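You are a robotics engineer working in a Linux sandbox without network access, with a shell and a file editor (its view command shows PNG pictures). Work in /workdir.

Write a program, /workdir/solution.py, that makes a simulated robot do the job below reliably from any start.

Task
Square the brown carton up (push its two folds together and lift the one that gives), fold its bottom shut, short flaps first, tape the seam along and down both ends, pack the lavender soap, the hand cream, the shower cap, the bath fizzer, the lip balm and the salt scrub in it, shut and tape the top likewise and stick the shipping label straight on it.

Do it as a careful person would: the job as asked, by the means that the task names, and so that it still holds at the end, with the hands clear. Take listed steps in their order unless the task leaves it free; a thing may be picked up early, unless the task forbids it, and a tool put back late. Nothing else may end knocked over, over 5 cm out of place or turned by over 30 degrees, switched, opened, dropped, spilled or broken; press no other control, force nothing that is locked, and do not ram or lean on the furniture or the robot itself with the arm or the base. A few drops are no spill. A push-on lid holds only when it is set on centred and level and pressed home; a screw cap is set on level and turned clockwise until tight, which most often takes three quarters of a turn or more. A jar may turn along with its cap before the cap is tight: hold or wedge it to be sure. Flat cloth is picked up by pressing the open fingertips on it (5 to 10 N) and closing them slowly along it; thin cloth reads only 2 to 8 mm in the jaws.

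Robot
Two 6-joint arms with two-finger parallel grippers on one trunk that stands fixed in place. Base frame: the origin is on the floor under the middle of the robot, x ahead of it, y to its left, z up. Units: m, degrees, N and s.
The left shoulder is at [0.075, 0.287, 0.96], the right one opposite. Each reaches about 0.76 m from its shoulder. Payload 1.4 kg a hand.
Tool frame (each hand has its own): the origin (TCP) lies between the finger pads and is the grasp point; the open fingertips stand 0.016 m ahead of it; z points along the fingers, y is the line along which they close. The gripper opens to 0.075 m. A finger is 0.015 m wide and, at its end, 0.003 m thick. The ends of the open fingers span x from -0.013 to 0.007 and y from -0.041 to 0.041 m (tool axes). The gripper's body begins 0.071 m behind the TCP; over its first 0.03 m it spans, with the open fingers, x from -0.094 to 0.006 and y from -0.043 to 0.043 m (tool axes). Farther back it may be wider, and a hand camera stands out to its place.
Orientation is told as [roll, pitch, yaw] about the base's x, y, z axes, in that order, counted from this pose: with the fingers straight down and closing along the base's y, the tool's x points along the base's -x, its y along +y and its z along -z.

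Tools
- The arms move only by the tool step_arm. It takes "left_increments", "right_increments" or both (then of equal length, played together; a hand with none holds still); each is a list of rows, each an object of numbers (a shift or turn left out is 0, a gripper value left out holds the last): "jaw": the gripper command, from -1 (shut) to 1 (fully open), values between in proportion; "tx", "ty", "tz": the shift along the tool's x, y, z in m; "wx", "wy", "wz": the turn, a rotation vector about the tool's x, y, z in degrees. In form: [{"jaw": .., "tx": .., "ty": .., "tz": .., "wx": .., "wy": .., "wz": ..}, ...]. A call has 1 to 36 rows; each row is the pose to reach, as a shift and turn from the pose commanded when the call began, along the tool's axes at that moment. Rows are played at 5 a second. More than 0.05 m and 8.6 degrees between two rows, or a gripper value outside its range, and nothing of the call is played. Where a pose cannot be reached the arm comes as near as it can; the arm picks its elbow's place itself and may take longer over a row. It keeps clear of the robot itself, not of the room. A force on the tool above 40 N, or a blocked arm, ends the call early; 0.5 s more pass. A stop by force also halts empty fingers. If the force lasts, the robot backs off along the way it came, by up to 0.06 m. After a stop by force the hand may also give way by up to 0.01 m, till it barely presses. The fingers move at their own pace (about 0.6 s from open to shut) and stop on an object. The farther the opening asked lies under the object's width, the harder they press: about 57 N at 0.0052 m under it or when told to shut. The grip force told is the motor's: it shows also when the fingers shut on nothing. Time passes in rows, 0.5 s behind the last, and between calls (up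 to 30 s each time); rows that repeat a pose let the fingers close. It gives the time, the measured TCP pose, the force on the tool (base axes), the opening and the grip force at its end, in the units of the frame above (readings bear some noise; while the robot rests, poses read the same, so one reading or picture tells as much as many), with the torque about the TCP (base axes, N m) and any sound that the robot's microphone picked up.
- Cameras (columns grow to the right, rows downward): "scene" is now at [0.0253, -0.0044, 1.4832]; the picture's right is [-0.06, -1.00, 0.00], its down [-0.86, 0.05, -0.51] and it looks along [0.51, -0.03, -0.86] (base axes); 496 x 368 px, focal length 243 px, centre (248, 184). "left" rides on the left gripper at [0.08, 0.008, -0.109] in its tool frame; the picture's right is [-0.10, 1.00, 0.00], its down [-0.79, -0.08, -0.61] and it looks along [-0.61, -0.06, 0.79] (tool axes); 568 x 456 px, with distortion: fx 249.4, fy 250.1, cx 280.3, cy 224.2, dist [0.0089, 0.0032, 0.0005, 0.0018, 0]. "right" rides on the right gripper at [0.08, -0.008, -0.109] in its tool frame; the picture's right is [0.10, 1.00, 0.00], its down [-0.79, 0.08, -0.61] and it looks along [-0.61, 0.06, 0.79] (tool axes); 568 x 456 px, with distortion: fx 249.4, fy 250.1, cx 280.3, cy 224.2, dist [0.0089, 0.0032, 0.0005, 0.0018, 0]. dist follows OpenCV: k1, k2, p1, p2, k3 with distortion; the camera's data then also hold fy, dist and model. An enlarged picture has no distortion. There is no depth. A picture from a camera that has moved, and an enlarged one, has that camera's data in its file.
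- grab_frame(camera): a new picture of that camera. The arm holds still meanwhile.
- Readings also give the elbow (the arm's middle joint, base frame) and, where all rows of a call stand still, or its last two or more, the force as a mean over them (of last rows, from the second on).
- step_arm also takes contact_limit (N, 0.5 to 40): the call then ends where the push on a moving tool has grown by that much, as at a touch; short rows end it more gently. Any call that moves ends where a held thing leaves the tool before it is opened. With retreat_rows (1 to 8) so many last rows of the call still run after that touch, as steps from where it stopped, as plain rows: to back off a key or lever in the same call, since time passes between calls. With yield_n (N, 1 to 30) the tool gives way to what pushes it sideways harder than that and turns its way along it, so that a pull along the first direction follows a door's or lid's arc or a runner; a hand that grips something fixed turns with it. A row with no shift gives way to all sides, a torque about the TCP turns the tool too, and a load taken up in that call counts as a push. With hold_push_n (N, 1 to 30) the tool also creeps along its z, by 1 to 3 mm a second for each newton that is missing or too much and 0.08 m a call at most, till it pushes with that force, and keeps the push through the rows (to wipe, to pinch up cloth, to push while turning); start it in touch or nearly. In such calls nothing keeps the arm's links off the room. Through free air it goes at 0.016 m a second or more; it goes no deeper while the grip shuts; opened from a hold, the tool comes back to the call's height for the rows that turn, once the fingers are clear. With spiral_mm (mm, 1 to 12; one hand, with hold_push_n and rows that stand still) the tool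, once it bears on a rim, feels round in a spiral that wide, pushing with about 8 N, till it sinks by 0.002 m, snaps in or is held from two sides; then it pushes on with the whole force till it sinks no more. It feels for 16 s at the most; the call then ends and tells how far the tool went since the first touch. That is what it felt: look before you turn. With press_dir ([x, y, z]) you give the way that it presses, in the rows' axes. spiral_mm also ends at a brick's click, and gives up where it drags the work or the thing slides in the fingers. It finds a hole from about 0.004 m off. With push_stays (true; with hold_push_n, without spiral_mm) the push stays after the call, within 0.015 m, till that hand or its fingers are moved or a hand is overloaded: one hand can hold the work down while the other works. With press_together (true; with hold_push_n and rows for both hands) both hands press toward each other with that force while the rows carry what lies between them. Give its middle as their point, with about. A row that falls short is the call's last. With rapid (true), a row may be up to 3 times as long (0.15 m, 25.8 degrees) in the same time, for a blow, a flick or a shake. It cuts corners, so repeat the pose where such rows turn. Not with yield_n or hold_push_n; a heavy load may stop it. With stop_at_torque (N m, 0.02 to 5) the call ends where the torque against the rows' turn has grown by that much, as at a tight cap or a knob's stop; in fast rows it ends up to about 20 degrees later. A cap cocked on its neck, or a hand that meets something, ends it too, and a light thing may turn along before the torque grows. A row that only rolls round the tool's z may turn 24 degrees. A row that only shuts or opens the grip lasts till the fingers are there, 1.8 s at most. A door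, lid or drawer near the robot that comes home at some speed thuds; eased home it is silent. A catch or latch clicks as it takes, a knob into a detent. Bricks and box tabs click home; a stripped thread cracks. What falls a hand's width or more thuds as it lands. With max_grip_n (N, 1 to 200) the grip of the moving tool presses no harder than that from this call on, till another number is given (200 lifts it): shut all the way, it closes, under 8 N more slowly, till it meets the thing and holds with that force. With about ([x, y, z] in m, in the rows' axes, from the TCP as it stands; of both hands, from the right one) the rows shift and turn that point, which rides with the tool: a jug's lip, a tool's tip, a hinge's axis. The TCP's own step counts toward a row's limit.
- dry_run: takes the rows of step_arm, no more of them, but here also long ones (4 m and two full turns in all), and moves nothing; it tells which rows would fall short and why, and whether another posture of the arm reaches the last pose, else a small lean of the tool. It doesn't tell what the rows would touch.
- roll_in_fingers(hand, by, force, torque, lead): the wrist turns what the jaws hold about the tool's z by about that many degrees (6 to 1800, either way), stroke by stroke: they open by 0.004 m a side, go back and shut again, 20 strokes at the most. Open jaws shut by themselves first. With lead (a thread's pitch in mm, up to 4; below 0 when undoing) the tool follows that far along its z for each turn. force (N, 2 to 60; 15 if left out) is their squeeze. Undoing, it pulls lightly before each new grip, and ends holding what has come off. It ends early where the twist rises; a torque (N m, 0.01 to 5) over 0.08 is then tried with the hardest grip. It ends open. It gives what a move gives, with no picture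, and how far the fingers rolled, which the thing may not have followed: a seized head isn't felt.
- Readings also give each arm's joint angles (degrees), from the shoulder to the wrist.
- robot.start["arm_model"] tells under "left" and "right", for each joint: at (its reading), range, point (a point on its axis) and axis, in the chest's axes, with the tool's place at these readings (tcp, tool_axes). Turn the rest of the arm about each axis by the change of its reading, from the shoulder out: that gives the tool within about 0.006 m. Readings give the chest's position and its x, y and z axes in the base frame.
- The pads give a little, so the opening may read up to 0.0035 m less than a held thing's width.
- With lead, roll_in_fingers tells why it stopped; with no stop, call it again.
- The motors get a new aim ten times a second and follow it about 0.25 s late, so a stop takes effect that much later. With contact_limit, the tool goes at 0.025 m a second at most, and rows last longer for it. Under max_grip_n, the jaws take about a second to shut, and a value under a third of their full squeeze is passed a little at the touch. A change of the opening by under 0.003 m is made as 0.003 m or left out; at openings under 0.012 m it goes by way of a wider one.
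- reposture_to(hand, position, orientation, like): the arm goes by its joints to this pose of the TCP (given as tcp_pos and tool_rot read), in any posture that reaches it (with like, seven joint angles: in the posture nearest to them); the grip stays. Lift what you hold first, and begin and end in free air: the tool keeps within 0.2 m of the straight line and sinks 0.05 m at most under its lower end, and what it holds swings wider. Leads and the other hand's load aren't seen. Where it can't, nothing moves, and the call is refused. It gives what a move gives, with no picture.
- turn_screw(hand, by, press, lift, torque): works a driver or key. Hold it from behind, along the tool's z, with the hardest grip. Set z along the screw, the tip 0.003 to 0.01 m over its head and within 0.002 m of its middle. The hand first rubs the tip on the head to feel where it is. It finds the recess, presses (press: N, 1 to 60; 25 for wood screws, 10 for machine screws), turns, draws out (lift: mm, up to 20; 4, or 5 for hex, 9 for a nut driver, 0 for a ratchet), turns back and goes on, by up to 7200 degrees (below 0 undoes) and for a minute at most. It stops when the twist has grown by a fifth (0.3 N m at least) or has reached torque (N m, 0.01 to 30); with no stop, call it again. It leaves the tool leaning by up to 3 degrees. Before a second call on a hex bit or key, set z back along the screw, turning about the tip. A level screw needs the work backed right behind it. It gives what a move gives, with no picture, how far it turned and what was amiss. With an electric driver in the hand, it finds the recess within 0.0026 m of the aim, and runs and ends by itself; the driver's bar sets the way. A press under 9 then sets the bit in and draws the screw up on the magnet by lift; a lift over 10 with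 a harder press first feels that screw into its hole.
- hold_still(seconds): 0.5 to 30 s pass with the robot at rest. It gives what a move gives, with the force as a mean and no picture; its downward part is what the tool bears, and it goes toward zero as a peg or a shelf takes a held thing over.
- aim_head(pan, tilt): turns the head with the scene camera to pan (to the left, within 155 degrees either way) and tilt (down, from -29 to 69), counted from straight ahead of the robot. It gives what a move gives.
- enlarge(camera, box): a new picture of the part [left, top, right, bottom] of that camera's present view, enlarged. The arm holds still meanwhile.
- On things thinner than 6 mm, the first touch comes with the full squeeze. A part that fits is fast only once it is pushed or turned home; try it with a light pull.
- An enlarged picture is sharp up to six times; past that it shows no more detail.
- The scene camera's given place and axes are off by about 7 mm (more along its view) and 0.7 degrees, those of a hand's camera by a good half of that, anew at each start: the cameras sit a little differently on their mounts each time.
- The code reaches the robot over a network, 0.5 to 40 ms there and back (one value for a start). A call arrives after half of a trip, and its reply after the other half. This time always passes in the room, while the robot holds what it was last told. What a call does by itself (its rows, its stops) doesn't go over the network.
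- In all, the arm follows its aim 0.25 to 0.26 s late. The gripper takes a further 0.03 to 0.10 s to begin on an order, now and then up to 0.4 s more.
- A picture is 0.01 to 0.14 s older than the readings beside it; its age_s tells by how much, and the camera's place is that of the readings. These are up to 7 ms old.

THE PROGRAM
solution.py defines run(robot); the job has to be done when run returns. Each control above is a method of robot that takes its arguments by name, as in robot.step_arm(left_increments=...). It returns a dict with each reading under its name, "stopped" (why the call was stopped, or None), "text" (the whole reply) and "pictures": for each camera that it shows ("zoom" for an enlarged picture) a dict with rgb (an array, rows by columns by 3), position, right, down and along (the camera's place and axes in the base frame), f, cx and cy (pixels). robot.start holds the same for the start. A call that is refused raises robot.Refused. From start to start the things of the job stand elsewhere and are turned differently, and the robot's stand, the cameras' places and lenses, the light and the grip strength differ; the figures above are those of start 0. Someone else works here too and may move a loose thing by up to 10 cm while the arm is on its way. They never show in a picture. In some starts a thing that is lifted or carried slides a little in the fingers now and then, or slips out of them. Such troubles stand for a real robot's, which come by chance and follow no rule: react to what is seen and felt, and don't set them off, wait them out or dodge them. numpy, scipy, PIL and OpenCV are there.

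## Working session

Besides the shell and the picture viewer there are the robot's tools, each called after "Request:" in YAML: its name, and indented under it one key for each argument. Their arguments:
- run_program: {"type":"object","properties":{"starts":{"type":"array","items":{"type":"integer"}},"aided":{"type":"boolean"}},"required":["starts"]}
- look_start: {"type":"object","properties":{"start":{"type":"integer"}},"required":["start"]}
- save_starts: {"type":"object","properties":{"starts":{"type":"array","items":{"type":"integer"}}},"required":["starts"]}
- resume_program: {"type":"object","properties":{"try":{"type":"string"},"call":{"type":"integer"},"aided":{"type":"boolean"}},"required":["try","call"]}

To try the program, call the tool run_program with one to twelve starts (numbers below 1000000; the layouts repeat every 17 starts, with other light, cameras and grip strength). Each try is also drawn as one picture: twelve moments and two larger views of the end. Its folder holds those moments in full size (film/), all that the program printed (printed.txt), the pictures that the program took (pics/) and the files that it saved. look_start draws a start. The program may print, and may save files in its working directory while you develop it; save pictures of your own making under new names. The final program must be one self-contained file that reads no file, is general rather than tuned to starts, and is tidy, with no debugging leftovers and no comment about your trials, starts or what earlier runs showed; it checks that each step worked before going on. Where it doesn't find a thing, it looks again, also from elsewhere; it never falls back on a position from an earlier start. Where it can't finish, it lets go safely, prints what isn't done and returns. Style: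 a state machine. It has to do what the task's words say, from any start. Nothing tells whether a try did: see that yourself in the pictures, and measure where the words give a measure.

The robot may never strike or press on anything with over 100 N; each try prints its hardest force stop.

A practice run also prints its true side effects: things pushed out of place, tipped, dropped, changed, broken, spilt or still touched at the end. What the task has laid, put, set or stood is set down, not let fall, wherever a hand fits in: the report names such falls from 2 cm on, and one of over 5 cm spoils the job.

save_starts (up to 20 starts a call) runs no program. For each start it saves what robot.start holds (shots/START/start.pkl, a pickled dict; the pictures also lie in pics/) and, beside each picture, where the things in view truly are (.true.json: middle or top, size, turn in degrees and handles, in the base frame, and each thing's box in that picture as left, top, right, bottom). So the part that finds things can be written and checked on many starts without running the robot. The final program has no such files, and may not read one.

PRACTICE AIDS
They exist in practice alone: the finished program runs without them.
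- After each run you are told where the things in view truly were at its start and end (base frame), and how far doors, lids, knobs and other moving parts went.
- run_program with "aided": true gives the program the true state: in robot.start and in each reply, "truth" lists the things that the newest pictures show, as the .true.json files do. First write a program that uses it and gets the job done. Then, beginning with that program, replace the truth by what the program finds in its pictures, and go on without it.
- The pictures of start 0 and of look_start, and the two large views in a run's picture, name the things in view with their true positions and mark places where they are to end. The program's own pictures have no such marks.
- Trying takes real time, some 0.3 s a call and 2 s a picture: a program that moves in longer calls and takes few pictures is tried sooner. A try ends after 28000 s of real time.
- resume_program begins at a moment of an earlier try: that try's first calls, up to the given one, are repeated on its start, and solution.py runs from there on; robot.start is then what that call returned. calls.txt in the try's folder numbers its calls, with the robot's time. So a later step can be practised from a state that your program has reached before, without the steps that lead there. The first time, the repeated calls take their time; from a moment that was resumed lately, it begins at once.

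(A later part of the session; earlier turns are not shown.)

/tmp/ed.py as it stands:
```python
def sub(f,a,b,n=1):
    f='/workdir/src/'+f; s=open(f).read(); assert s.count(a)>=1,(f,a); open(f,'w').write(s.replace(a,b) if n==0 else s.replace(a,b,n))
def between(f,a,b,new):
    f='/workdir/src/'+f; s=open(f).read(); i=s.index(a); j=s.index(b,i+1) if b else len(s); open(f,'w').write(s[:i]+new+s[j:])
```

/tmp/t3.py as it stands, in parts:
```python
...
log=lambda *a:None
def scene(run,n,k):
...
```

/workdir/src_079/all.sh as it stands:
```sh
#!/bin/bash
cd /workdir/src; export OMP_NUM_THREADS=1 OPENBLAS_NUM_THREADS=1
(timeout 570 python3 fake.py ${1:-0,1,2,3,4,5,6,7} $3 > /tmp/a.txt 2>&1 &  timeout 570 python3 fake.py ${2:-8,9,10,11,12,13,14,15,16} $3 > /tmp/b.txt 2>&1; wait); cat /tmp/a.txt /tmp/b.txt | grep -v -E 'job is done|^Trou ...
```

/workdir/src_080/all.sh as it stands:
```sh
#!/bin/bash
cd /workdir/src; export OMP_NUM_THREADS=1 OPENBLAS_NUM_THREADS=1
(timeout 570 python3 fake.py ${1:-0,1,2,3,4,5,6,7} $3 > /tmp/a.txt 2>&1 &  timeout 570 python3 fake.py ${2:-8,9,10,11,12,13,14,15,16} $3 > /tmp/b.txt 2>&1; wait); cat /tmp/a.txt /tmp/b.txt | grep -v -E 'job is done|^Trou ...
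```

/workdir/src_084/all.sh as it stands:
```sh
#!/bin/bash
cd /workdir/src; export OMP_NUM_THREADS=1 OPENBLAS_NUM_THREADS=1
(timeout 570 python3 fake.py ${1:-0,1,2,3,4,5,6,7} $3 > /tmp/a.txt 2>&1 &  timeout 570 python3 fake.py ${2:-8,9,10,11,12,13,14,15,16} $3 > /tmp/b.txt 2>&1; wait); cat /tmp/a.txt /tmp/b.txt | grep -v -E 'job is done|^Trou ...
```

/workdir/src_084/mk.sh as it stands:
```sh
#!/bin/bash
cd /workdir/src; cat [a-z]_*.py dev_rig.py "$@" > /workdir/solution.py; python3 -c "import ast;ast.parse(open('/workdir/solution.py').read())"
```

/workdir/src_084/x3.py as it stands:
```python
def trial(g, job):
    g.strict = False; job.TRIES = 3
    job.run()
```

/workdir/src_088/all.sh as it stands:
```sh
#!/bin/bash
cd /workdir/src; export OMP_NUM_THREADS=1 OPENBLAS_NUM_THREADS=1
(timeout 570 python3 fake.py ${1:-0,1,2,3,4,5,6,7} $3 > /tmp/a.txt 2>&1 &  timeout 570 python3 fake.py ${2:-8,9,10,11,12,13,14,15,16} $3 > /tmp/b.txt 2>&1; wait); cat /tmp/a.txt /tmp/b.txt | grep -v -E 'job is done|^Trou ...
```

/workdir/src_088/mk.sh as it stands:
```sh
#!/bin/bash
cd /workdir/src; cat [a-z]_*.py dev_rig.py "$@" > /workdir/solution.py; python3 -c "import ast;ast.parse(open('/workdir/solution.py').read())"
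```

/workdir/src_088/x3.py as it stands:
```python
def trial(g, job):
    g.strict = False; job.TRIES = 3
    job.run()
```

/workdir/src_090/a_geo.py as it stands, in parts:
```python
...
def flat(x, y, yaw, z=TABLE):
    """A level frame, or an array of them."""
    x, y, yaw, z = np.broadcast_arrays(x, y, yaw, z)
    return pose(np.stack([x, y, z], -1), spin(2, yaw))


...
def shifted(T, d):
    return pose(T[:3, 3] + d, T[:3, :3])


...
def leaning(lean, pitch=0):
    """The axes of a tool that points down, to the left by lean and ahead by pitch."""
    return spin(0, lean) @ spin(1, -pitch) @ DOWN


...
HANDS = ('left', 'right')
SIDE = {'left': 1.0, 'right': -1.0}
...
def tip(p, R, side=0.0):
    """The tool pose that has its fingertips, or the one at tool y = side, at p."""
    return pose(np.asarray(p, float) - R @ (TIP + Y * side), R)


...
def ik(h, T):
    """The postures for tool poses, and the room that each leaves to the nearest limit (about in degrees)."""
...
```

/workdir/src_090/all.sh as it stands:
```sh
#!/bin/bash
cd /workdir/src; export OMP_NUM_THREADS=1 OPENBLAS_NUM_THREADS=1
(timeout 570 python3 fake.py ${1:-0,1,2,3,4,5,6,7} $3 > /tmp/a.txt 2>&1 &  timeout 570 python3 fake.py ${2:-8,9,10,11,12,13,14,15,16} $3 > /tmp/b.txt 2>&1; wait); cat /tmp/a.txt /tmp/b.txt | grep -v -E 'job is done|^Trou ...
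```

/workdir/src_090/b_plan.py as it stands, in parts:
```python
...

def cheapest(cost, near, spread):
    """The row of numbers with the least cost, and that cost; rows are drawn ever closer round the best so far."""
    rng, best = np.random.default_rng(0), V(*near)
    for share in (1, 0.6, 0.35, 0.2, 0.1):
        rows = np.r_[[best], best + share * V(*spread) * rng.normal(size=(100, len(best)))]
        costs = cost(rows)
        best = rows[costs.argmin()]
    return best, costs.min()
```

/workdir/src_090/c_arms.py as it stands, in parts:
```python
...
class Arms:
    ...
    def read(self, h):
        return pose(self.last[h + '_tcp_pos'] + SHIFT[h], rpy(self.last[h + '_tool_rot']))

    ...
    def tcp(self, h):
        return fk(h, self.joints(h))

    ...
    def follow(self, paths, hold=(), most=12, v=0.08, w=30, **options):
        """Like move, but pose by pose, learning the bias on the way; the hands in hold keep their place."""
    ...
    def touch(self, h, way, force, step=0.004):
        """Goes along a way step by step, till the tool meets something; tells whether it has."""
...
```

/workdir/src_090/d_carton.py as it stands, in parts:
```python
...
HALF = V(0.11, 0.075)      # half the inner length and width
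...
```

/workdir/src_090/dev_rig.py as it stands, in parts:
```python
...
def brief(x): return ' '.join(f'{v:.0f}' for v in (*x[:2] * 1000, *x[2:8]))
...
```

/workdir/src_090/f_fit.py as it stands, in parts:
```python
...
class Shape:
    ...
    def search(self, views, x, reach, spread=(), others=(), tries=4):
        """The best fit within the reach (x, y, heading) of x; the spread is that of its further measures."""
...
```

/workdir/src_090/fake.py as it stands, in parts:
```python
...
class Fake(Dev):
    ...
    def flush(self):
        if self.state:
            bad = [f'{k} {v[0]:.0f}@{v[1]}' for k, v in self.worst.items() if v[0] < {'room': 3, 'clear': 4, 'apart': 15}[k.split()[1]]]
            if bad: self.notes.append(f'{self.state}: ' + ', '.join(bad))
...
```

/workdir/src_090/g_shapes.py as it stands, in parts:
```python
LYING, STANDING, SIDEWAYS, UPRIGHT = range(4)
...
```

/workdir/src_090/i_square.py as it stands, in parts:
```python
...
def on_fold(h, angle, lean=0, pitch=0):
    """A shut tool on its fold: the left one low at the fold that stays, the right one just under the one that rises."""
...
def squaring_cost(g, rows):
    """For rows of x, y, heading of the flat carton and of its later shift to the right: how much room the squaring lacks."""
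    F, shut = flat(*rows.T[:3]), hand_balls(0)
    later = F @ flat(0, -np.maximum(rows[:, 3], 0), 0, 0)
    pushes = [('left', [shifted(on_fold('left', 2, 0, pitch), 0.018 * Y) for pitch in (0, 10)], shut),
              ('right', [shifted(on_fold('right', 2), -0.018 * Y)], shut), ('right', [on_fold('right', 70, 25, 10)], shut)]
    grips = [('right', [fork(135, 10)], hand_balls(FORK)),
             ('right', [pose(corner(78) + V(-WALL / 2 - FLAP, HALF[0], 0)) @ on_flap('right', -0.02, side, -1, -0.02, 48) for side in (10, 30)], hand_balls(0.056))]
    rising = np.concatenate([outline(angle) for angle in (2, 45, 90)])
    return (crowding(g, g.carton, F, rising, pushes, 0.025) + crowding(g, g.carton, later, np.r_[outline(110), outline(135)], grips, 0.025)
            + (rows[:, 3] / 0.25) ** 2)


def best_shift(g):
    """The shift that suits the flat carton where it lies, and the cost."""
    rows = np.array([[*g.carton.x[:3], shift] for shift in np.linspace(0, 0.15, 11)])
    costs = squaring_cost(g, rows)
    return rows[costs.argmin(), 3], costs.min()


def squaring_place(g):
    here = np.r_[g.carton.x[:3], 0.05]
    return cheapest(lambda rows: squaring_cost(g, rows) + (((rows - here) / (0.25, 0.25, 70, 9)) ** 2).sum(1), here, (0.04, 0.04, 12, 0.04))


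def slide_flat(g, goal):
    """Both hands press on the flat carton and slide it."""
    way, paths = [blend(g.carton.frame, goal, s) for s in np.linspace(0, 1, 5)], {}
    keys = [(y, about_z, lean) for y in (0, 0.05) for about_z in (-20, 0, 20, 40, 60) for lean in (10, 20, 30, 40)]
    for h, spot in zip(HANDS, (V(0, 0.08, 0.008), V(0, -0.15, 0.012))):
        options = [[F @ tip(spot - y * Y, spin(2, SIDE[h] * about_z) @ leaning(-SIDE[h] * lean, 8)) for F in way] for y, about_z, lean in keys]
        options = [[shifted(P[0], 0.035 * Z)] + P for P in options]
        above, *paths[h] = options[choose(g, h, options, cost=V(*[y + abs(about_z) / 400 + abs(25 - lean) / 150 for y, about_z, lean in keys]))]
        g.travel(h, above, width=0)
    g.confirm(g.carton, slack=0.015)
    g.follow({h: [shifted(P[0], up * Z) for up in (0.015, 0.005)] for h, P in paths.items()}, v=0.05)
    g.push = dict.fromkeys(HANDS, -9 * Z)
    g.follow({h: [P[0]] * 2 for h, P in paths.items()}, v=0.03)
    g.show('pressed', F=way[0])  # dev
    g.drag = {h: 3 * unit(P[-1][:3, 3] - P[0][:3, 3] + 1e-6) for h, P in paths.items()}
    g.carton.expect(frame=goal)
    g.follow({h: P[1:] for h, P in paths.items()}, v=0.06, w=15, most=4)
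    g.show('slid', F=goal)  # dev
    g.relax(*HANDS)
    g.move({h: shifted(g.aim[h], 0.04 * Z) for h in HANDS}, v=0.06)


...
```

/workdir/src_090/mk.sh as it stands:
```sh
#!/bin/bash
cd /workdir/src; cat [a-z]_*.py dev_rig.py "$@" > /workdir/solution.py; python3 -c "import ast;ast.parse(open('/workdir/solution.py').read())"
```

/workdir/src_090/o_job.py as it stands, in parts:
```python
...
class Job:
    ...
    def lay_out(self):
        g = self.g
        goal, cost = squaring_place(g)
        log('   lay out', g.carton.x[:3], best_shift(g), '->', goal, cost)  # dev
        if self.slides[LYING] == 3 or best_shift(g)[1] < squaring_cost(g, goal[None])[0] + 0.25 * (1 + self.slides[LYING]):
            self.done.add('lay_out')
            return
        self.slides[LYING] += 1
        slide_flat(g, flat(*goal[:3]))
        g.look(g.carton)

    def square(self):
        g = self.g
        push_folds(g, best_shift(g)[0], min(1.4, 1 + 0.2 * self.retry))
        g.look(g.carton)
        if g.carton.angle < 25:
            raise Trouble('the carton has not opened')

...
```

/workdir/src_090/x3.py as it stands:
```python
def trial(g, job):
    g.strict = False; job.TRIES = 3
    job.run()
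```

```bash
cd /workdir/src; cat /tmp/t3.py | head -30; cat fake.py; cat /tmp/ed.py
```

```text
import sys; sys.argv=['x']
src=open('/workdir/src/fake.py').read().replace("if __name__ == '__main__':","if 0:"); exec(src)
log=lambda *a:None
def scene(run,n,k):
    d=next(d for d in each(run,'states') if d['n']==n)
    g=Fake(k); job=Job(g); g.carton.shape=CARTON[d['way']]; g.carton.taped=d['taped']; g.goods=[t for t in g.goods if t.name in d['x']]
    for t in g.everything()+g.goods: t.x=d['x'][t.name].copy()
    g.things=g.everything()+g.goods; job.__dict__.update(d['job']); job.slides=Counter(); job.failures=Counter(); SHIFT.update(d['SHIFT']); ZERO.update(d['ZERO'])
    for h in HANDS: g.P[h]=g.aim[h]=g.sent[h]=ASIDE[h]
    g.worst={}
    return g,job
exec(open('/workdir/src/lib.py').read())
LAY = pickle.load(open('/workdir/dev/lay2.pkl', 'rb'))
import re
LINES = {}
for f_ in sorted(glob.glob('/workdir/src/[a-z]_*.py'))[::-1]:
    ls = open(f_).read().split('\n')
    for n_ in re.findall(r'def (\w+)', '\n'.join(ls)): LINES[n_] = lambda n, ls=ls: ls[n - 1].strip()[2:42] if n <= len(ls) else ''
class FakeRobot:
    class Refused(Exception): pass
    start = {'t': 0}
class Fake(Dev):
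    snaps = False
    def __init__(self, k, verbose=False):
        self.w = dict.fromkeys(HANDS, .075); self.P = dict(PARK); self.notes = []; self.state = ''; self.k = k; self.t = 0
        Eyes.__init__ = lambda s, g: None; Dev.__init__(self, FakeRobot); self.sent = dict(PARK); self.aim = dict(PARK)
        L = LAY[k]; self.carton.x[:3] = L['carton'][:3]
        for t, n in ((self.gun, 'gun'), (self.feeder, 'feeder'), (self.tray, 'tray'), (self.leaflet, 'leaflet')): t.x = V(*L[n][:3])
        self.gun.x = spot_of(flat(*self.gun.x) @ pose(ROLL))
        G = pickle.load(open('/workdir/dev/goods.pkl', 'rb'))[k]
        for t in self.goods: t.x = V(*G[t.name], 0, 0, 0)
        self.things = self.everything() + self.goods; self.edge = V(np.clip(L['leaflet'][0] - .58, .19, .27), self.gun.x[1] + .075, TRAY.points(self.tray.x[None])[0][0, :, 1].min())
        for t in self.things: t.lost = False
        self.eyes.mount = {h: pose([.08, .008 * s, -.109], axes([-.61, -.06 * s, .79], x=V(-.1 * s, 1, 0))) for h, s in SIDE.items()}; self.eyes.hand = lambda h: log('   cam', mm(at(inv(self.carton.frame), (self.P[h] @ self.eyes.mount[h])[:3, 3])))
    def read(self, h): return self.P[h]
    def tcp(self, h): return self.P[h]
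    def joints(self, h): return ik(h, self.P[h])[0]
    def command(self, h, T): return T
    def learn(self, *a): pass
    def width(self, h): return self.w[h]
    def force(self, h): return self.push[h]
    def look(self, thing, hand=None, hidden=False): thing.before = []
    def enter(self, job, state):
        self.flush(); self.state = state + ('^' if self.carton.way == UPRIGHT else ''); self.worst = {}; log('==', self.state, brief(self.carton.x))
        if state in self.stop_at: raise SystemExit
    def flush(self):
        if self.state:
            bad = [f'{k} {v[0]:.0f}@{v[1]}' for k, v in self.worst.items() if v[0] < {'room': 3, 'clear': 4, 'apart': 15}[k.split()[1]]]
            if bad: self.notes.append(f'{self.state}: ' + ', '.join(bad))
    def show(self, *a, **k): pass
    def touch(self, h, way, force=3, step=0): self.P[h] = self.aim[h] = self.sent[h] = shifted(self.aim[h], Z * max(way[2] * .75, TABLE - tip_of(self.aim[h])[2])); return False
    def send(self, rows, width, options):
        f = sys._getframe(1)
        while f.f_code.co_name in ('send', 'move', '<genexpr>', 'follow', 'swing', 'grip', 'settle', 'roll', 'hover', 'press', 'land', 'step_down'): f = f.f_back
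        where = f'{f.f_code.co_name}:{f.f_back.f_code.co_name}' if f.f_code.co_name == 'travel' else f.f_code.co_name
        for h in width:
            self.w[h] = width[h] or {'pinch': .0035, 'stand_up': .0035, 'grip_gun': .018, 'pick': self.goods and self.goods[0].size[1]}.get(where, 0)
        self.t += .5 + .2 * len(next(iter(rows.values())))
        for h, R in rows.items(): self.P[h] = self.sent[h] = self.aim[h] = R[-1][0]
        for h, R in rows.items():
            Q, room = ik(h, np.array([T for T, _ in R])); b = balls(h, Q, np.r_[hand_balls(self.w[h]), self.load[h].balls])
            but = [self.carton] + {'take_gun': [self.gun], 'grip_gun': [self.gun], 'put_back': [self.gun], 'pick': self.goods[:1] + [self.tray], 'peel_label': [self.feeder]}.get(where, [])
            vals = [('room', room.min(), ''), ('apart', 1000 * clearance(*b, [], self.body(OTHER[h])).min() if len(rows) == 1 else 1000 * clearance(b[0][-1:], b[1], [], self.body(OTHER[h])).min(), '')]
            vals += [('clear', 1000 * clearance(*b, t.blocks()).min(), '/' + t.name) for t in self.things if t not in but] + [('clear', 1000 * clearance(*b, FIXED[:3]).min(), '/robot')]
            for n, v, tag in vals: self.worst[h[0] + ' ' + n] = min(self.worst.get(h[0] + ' ' + n, (99, '')), (v, where + tag + ' «' + LINES.get(f.f_code.co_name, lambda n: '')(f.f_lineno) + '»'))
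        self.heard += 'rip' + 'snap' * ('whole' in f.f_locals)
        if self.load['left'].mass > .4 and 'left' in rows: self.high = max(getattr(self, 'high', 0), max(at(T, self.load['left'].middle)[2] for T, _ in rows['left']))
def tape_holds(g):
    S = g.carton.frame; g.look_from('left', at(S, (.1135, 0, g.carton.rim - .014)), S[:3, :3] @ V(-1, 0, -0.7), 0.2); return True
def gun_seat(g): return np.eye(4)
def find_label(g, F, reach): return F if reach[2] > 10 else None
def dry(k, verbose=False, stop=()):
    global log
    log = print if verbose else lambda *a: LOG.append(' '.join(map(str, a))); LOG.clear()
    g = Fake(k); g.stop_at = stop; job = Job(g); job.done |= {'calibrate', 'survey'}; job.gun_home = g.gun.x; t0 = time.time()
    try: job.run()
    except SystemExit: pass
    g.flush(); places = [l for l in LOG if l.startswith(('== square', '== overbend', '== far_flap', '== pack', 'TROUBLE'))]
    print(f'--- {k} robot {g.t:.0f}s cpu {time.time() - t0:.0f}s high {getattr(g, "high", 0):.2f}', *dict.fromkeys(' '.join(l.split()[1:5]) if l[0] == '=' else l for l in places), sep=' | ')
    for n in dict.fromkeys(g.notes): print('   ', n)
    return g
LOG = []
if os.environ.get('DOUBT'):
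    cs_ = crease_short
    def crease_short(g, which, goal, doubt): cs_(g, which, goal, 5)
if __name__ == '__main__':
    for k in sys.argv[1].split(','): dry(int(k), 'v' in sys.argv[2:], sys.argv[2:])
def sub(f,a,b,n=1):
    f='/workdir/src/'+f; s=open(f).read(); assert s.count(a)>=1,(f,a); open(f,'w').write(s.replace(a,b) if n==0 else s.replace(a,b,n))
def between(f,a,b,new):
    f='/workdir/src/'+f; s=open(f).read(); i=s.index(a); j=s.index(b,i+1) if b else len(s); open(f,'w').write(s[:i]+new+s[j:])
```

```bash
cd /workdir/src; cp /tmp/t3.py ../dev/t3.py; cat > /tmp/t5.py <<'E'
exec(open('/tmp/t3.py').read())
g,job=scene('090_start32',68,15)
print(g.edge, g.carton.x[:3])
rng=np.random.default_rng(1)
t0=time.time()
rows=np.c_[rng.uniform(.28,.45,3000),rng.uniform(.05,.3,3000),rng.uniform(-15,35,3000),rng.uniform(0,.15,3000)]
c=np.concatenate([squaring_cost(g,r) for r in np.split(rows,30)])
print(time.time()-t0)
for i in np.argsort(c)[:12]: print(rows[i],c[i].round(2))
here=np.r_[g.carton.x[:3],.05]
d=(((rows-here)/(.25,.25,70,9))**2).sum(1)
print()
for i in np.argsort(c+d)[:6]: print(rows[i],c[i].round(2),d[i].round(2))
E
python3 /tmp/t5.py
```

```text
[ 0.19    0.6005 -0.3869] [ 0.2883  0.2282 -0.1168]
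0.469179630279541
[ 0.4383  0.0565 17.9504  0.1051] 4.14
[ 0.3617  0.1901 11.485   0.1181] 4.68
[ 0.4202  0.0942 19.8215  0.0738] 4.72
[ 0.3994  0.1254 22.4876  0.1019] 4.82
[ 0.4476  0.0529 13.6656  0.0173] 4.9
[ 0.4452  0.0611 -8.0785  0.0354] 4.92
[ 0.4353  0.0753 16.0266  0.0002] 5.01
[ 0.4338  0.0696 17.1355  0.0579] 5.07
[ 0.4359  0.0612 21.6536  0.004 ] 5.11
[ 0.4024  0.1756 -4.6796  0.1083] 5.12
[ 0.4     0.1113 25.8407  0.0691] 5.15
[ 0.4316  0.0757 20.8546  0.1176] 5.19

[ 0.3617  0.1901 11.485   0.1181] 4.68 0.14
[ 0.4383  0.0565 17.9504  0.1051] 4.14 0.9
[ 0.3994  0.1254 22.4876  0.1019] 4.82 0.47
[ 0.4202  0.0942 19.8215  0.0738] 4.72 0.65
[ 0.3643  0.1706 10.1372  0.1056] 5.21 0.17
[ 0.4024  0.1756 -4.6796  0.1083] 5.12 0.26
```

```bash
cd /workdir/src; python3 - <<'E'
exec(open('/tmp/ed.py').read())
sub('b_plan.py','def cheapest(cost, near, spread):','def cheapest(cost, near, spread, draws=100):')
sub('b_plan.py','size=(100, len(best))','size=(draws, len(best))')
sub('i_square.py','here, (0.04, 0.04, 12, 0.04))','here, (0.06, 0.06, 12, 0.05), 1000)')
sub('i_square.py','''    g.follow({h: [shifted(P[0], up * Z) for up in (0.015, 0.005)] for h, P in paths.items()}, v=0.05)
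''','''    g.follow({h: [shifted(P[0], up * Z) for up in (0.02, 0.012)] for h, P in paths.items()}, v=0.05)
    for h, P in paths.items():
        g.touch(h, -0.018 * Z, 4.5, 0.003)
        paths[h] = [shifted(T, np.clip(g.tcp(h)[2, 3] - P[0][2, 3] - 0.002, -0.004, 0.006) * Z) for T in P]
''')
sub('o_job.py','min(1.4, 1 + 0.2 * self.retry)','min(1.45, 1.15 + 0.15 * self.retry)')
sub('o_job.py','''        if self.slides[LYING] == 3 or best_shift(g)[1] < squaring_cost(g, goal[None])[0] + 0.25 * (1 + self.slides[LYING]):
            self.done.add('lay_out')
            return
        self.slides[LYING] += 1
        slide_flat(g, flat(*goal[:3]))
''','''        if self.slides[LYING] >= 6 or best_shift(g)[1] < squaring_cost(g, goal[None])[0] + 0.25 * (1 + self.slides[LYING]):
            self.done.add('lay_out')
            return
        slide_flat(g, flat(*goal[:3]))
        self.slides[LYING] += 1
''')
E
sed -i 's/g.things=g.everything()+g.goods; job/g.things=g.everything()+g.goods; g.edge=d["edge"]; job/' /tmp/t3.py; cp /tmp/t3.py ../dev/t3.py
cat > /tmp/t5.py <<'E'
exec(open('/tmp/t3.py').read())
for run in sorted(glob.glob('/workdir/runs/0[789]*/states.pkl')):
    run=run.split('/')[-2]
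    if run[:3] not in ('079','081','084','089','090'): continue
    L=open(f'/workdir/runs/{run}/log.txt').read()
    m=re.search(r'== lay_out call (\d+)',L)
    try: g,job=scene(run,int(m.group(1)),int(run.split('start')[1])%17)
    except Exception as e: print(run,'x',e); continue
    if len(g.edge)<3: continue
    old=re.search(r'lay out.*-> (.*)',L).group(1)
    x,c=squaring_place(g); print(run,brief(g.carton.x[:3]),'new',brief(x[:3]),x[3].round(2),c.round(2),'| old',old[:44])
E
python3 /tmp/t5.py
```

```text
079_start12 478 175 -27 new 420 201 -3 0.1 0.36 | old [ 0.4209  0.2009 -3.376   0.0912] 0.35333068
079_start3 395 262 11 new 361 221 17 0.13 1.85 | old [ 0.3743  0.212  16.3714  0.0523] 3.88301444
079_start4 381 55 6 new 356 82 17 0.14 1.15 | old [ 0.3933  0.0728 13.8635  0.0058] 2.22988139
079_start7 477 198 2 new 413 170 -1 0.08 0.86 | old [ 0.4134  0.1697 -0.8707  0.0718] 0.83539991
081_start21 382 51 6 new 360 79 17 0.13 1.49 | old [ 0.396   0.0749 13.2226  0.0409] 3.08031999
081_start30 430 166 5 new 393 198 5 0.09 0.2 | old [ 0.4088  0.1979 -0.789   0.0856] 0.18525637
081_start31 439 269 -6 new 422 205 -4 0.09 0.83 | old [0.4088 0.2279 1.2575 0.11  ] 0.808656440518
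081_start33 452 137 27 new 419 130 -1 0.05 0.21 | old [ 0.4302  0.1205 14.1591  0.1011] 0.47472201
084_start18 498 114 -17 new 421 127 -3 0.03 0.15 | old [ 0.4499  0.125  -8.8905  0.0599] 0.11631875
084_start25 394 104 22 new 402 109 15 0.02 0.02 | old [ 0.4017  0.1088 14.9852  0.0218] 0.01944140
084_start31 439 269 -6 new 443 204 -9 0.09 0.7 | old [0.4084 0.2271 1.1781 0.11  ] 0.798587821153
084_start33 453 137 26 new 420 130 -1 0.05 0.21 | old [ 0.4312  0.1202 14.0956  0.1011] 0.47422387
089_start17 476 152 21 new 422 155 7 0.08 0.22 | old [0.4238 0.1553 7.099  0.0721] 0.239488672934
089_start19 445 257 -22 new 415 228 -2 0.12 0.36 | old [ 0.4166  0.2283 -2.4327  0.1233] 0.36415210
089_start22 448 158 -8 new 421 152 -3 0.05 0.07 | old [ 0.4218  0.1515 -3.0066  0.0554] 0.07283801
089_start23 449 100 -22 new 421 89 -2 -0.01 0.1 | old [ 0.4238  0.0704 -3.888   0.039 ] 0.12341050
090_start26 379 160 16 new 364 149 23 0.12 0.99 | old [ 0.3777  0.1498 17.8078  0.039 ] 1.28297051
090_start27 415 98 -13 new 404 109 7 0.06 0.22 | old [ 0.3818  0.1188 11.3909  0.0953] 0.30066548
090_start28 426 152 11 new 395 106 17 0.06 0.12 | old [ 0.4039  0.097  10.1474  0.0276] 0.11878961
090_start32 288 228 -0 new 331 215 17 0.14 2.45 | old [ 0.3069  0.2298 24.8513  0.143 ] 3.21578057
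```

```bash
cd /workdir/src; cat > /tmp/t6.py <<'E'
exec(open('/tmp/t3.py').read())
g,job=scene('090_start32',68,15); log=print; g.stop_at=('near_flap',); g.strict=False
try: job.run()
except SystemExit: pass
g.flush(); print(*g.notes,sep='\n')
E
python3 /tmp/t6.py 2>&1 | cut -c1-200 | tail -40; ./all.sh 3,4,9 12,14,16
```

```text
== lay_out 288 228 -0 1 1 0 0 -0
   lay out [ 0.2883  0.2282 -0.1168] (np.float64(0.015), np.float64(8.803570985002272)) -> [ 0.3314  0.2146 16.9324  0.1438] 2.4547997765281764
   choose slide_flat left 1 room 39 clear 26 apart 60
   choose slide_flat right 2 room 19 clear 27 apart 60
== lay_out 331 215 17 1 1 0 0 -0
   lay out [ 0.3314  0.2146 16.9324] (np.float64(0.15), np.float64(2.807252364270718)) -> [ 0.3351  0.2146 17.1981  0.142 ] 2.400868006219732
== square 331 215 17 1 1 0 0 -0
   choose push_folds left 0 room 38 clear 12 apart 60
   choose push_folds right 5 room 16 clear 25 apart 60
== overbend 375 71 17 43 1 0 0 -0
   choose overbend right 2 room 30 clear 60 apart 60
   choose overbend left 1 room 37 clear 20 apart 60
== stand 375 71 17 77 1 0 0 -0
   choose stand_up right 47 room 18 clear 38 apart 60
   stand (-0.04, 30, 50, -1)
   choose off_flap right 6 room 22 clear 60 apart 60
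== ready_gun 436 65 36 77 1 0 0 -0
   move gun 343 524 -1 -> 357 519 -48 2 1.15
== near_flap 436 65 36 77 1 0 0 -0
square: l clear 4@push_folds/tape gun «move({h: shifted(P[0], 0.016 * out[h] + »
--- 3 high 1.08 | square 355 231 14 | overbend 387 100 14 | far_flap 375 77 33 | pack^ 313 43 18 | far_flap^ 406 84 37
    square: l clear -0@push_folds/tape gun 
--- 4 high 1.08 | square 354 80 14 | overbend 382 -36 14 | far_flap 390 20 32 | pack^ 364 -6 30 | far_flap^ 408 -5 31
--- 9 high 1.08 | square 380 153 13 | overbend 414 6 13 | far_flap 390 20 32 | pack^ 337 18 27 | far_flap^ 407 15 33
--- 12 high 1.08 | square 438 203 -13 | overbend 418 116 -13 | far_flap 396 60 33 | pack^ 356 13 12 | far_flap^ 407 70 36
    overbend: l room -2@overbend 
--- 14 high 1.08 | square 401 223 2 | overbend 405 118 2 | far_flap 403 35 33 | pack^ 372 9 32 | far_flap^ 407 38 34
    square: l clear 3@push_folds/tape gun 
--- 16 high 1.08 | square 420 132 1 | overbend 421 87 1 | far_flap 429 12 34 | pack^ 399 -44 31 | far_flap^ 429 12 34
    near_flap: l apart 10@crease_short , r apart 10@crease_short 
    right_flap: l apart 15@leave 
```

```bash
cd /workdir/src; python3 - <<'E'
exec(open('/tmp/ed.py').read())
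sub('i_square.py','''    pushes = [('left', [shifted(on_fold('left', 2, 0, pitch), 0.018 * Y) for pitch in (0, 10)], shut),
''','''    pushes = [*[('left', [shifted(on_fold('left', 2, 0, pitch), 0.018 * Y)], shut) for pitch in (0, 10)],
''')
E
cat > /tmp/t6.py <<'E'
exec(open('/tmp/t3.py').read())
C=flat(.418,.116,-13)
for lean in (-42,-35):
  for pitch in (-10,0,10):
    print(lean,pitch,ik('left',np.array([C @ tip([0, HALF[0] + y, z], leaning(lean, pitch)) for y, z in ((0.025, 0.03), (0.015, 0.008), (0.005, 0.008), (0.03, 0.03), (0.06, 0.09), (0.12, 0.14))]))[1].round())
E
python3 /tmp/t6.py; ./all.sh 3,15,7 12,14,9
```

```text
-42 -10 [ -2.   3.   5.  -3. -24. -32.]
-42 0 [ 17.  19.  20.  17.   3. -26.]
-42 10 [31. 33. 35. 30. 21. -2.]
-35 -10 [  6.   9.  10.   5. -13. -28.]
-35 0 [ 21.  23.  24.  20.   9. -22.]
-35 10 [35. 37. 38. 34. 26.  6.]
--- 3 high 1.08 | square 358 213 10 | overbend 385 66 10 | far_flap 375 77 33 | pack^ 313 43 18 | far_flap^ 406 84 37
    square: r clear 2@push_folds/tray 
--- 15 high 1.08 | square 350 203 12 | overbend 378 71 12 | far_flap 422 57 37 | pack^ 313 42 17 | far_flap^ 422 57 37
    tip_over: l clear 4@travel:carry/label feeder 
    pack^: r clear 3@pick/bath fizzer 
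--- 7 high 1.08 | square 426 139 -3 | overbend 423 94 -3 | far_flap 429 11 34 | pack^ 399 -25 36 | far_flap^ 429 11 34
    square: r clear 4@push_folds/tray 
    near_flap: l apart 10@crease_short , r apart 10@crease_short 
    right_flap: l apart 15@leave 
--- 12 high 1.08 | square 420 203 -5 | overbend 413 113 -5 | far_flap 396 60 33 | pack^ 356 13 12 | far_flap^ 407 70 36
--- 14 high 1.08 | square 425 206 -8 | overbend 412 117 -8 | far_flap 403 35 33 | pack^ 372 9 32 | far_flap^ 407 38 34
--- 9 high 1.08 | square 381 153 13 | overbend 416 7 13 | far_flap 390 20 32 | pack^ 337 18 27 | far_flap^ 407 15 33
```

```bash
cd /workdir/src; python3 - <<'E'
exec(open('/tmp/ed.py').read())
between('i_square.py',"    pushes = [*[('left'","    grips = [('right', [fork","""    pushes = [(h, [shifted(on_fold(h, 2, 0, pitch), 0.018 * SIDE[h] * Y)], shut) for h in HANDS for pitch in (0, 5, 10)]
    pushes += [('right', [on_fold('right', 70, 25, 10)], shut)]
""")
E
./all.sh 0,1,2,3,4,5,6,7 8,9,10,11,12,13,14,15,16 ready_gun
```

```text
--- 0 high 0.00 | square 429 155 7 | overbend 440 66 7
--- 1 high 0.00 | square 436 124 -10 | overbend 428 80 -10
--- 2 high 0.00 | square 410 233 -1 | overbend 409 113 -1
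--- 3 high 0.00 | square 380 164 19 | overbend 405 93 19
--- 4 high 0.00 | square 354 79 14 | overbend 383 -37 14
--- 5 high 0.00 | square 428 132 -2 | overbend 427 87 -2
--- 6 high 0.00 | square 423 96 -2 | overbend 423 96 -2
--- 7 high 0.00 | square 431 141 -5 | overbend 427 96 -5
--- 8 high 0.00 | square 399 105 9 | overbend 401 90 9
--- 9 high 0.00 | square 381 153 13 | overbend 416 7 13
--- 10 high 0.00 | square 382 110 12 | overbend 392 66 12
--- 11 high 0.00 | square 378 108 19 | overbend 397 52 19
--- 12 high 0.00 | square 421 205 -5 | overbend 413 115 -5
--- 13 high 0.00 | square 409 200 0 | overbend 409 110 0
--- 14 high 0.00 | square 425 206 -8 | overbend 412 117 -8
--- 15 high 0.00 | square 351 202 12 | overbend 379 70 12
--- 16 high 0.00 | square 421 129 -0 | overbend 421 84 -0
```

```bash
cd /workdir/src; ./mk.sh x3.py; rm -rf ../src_091; cp -r ../src ../src_091; df -h /workdir | tail -1; du -sh ../runs/090_start26
```

```text
/dev/vda        252G  7.8G   74G  10% /
138M	../runs/090_start26
```

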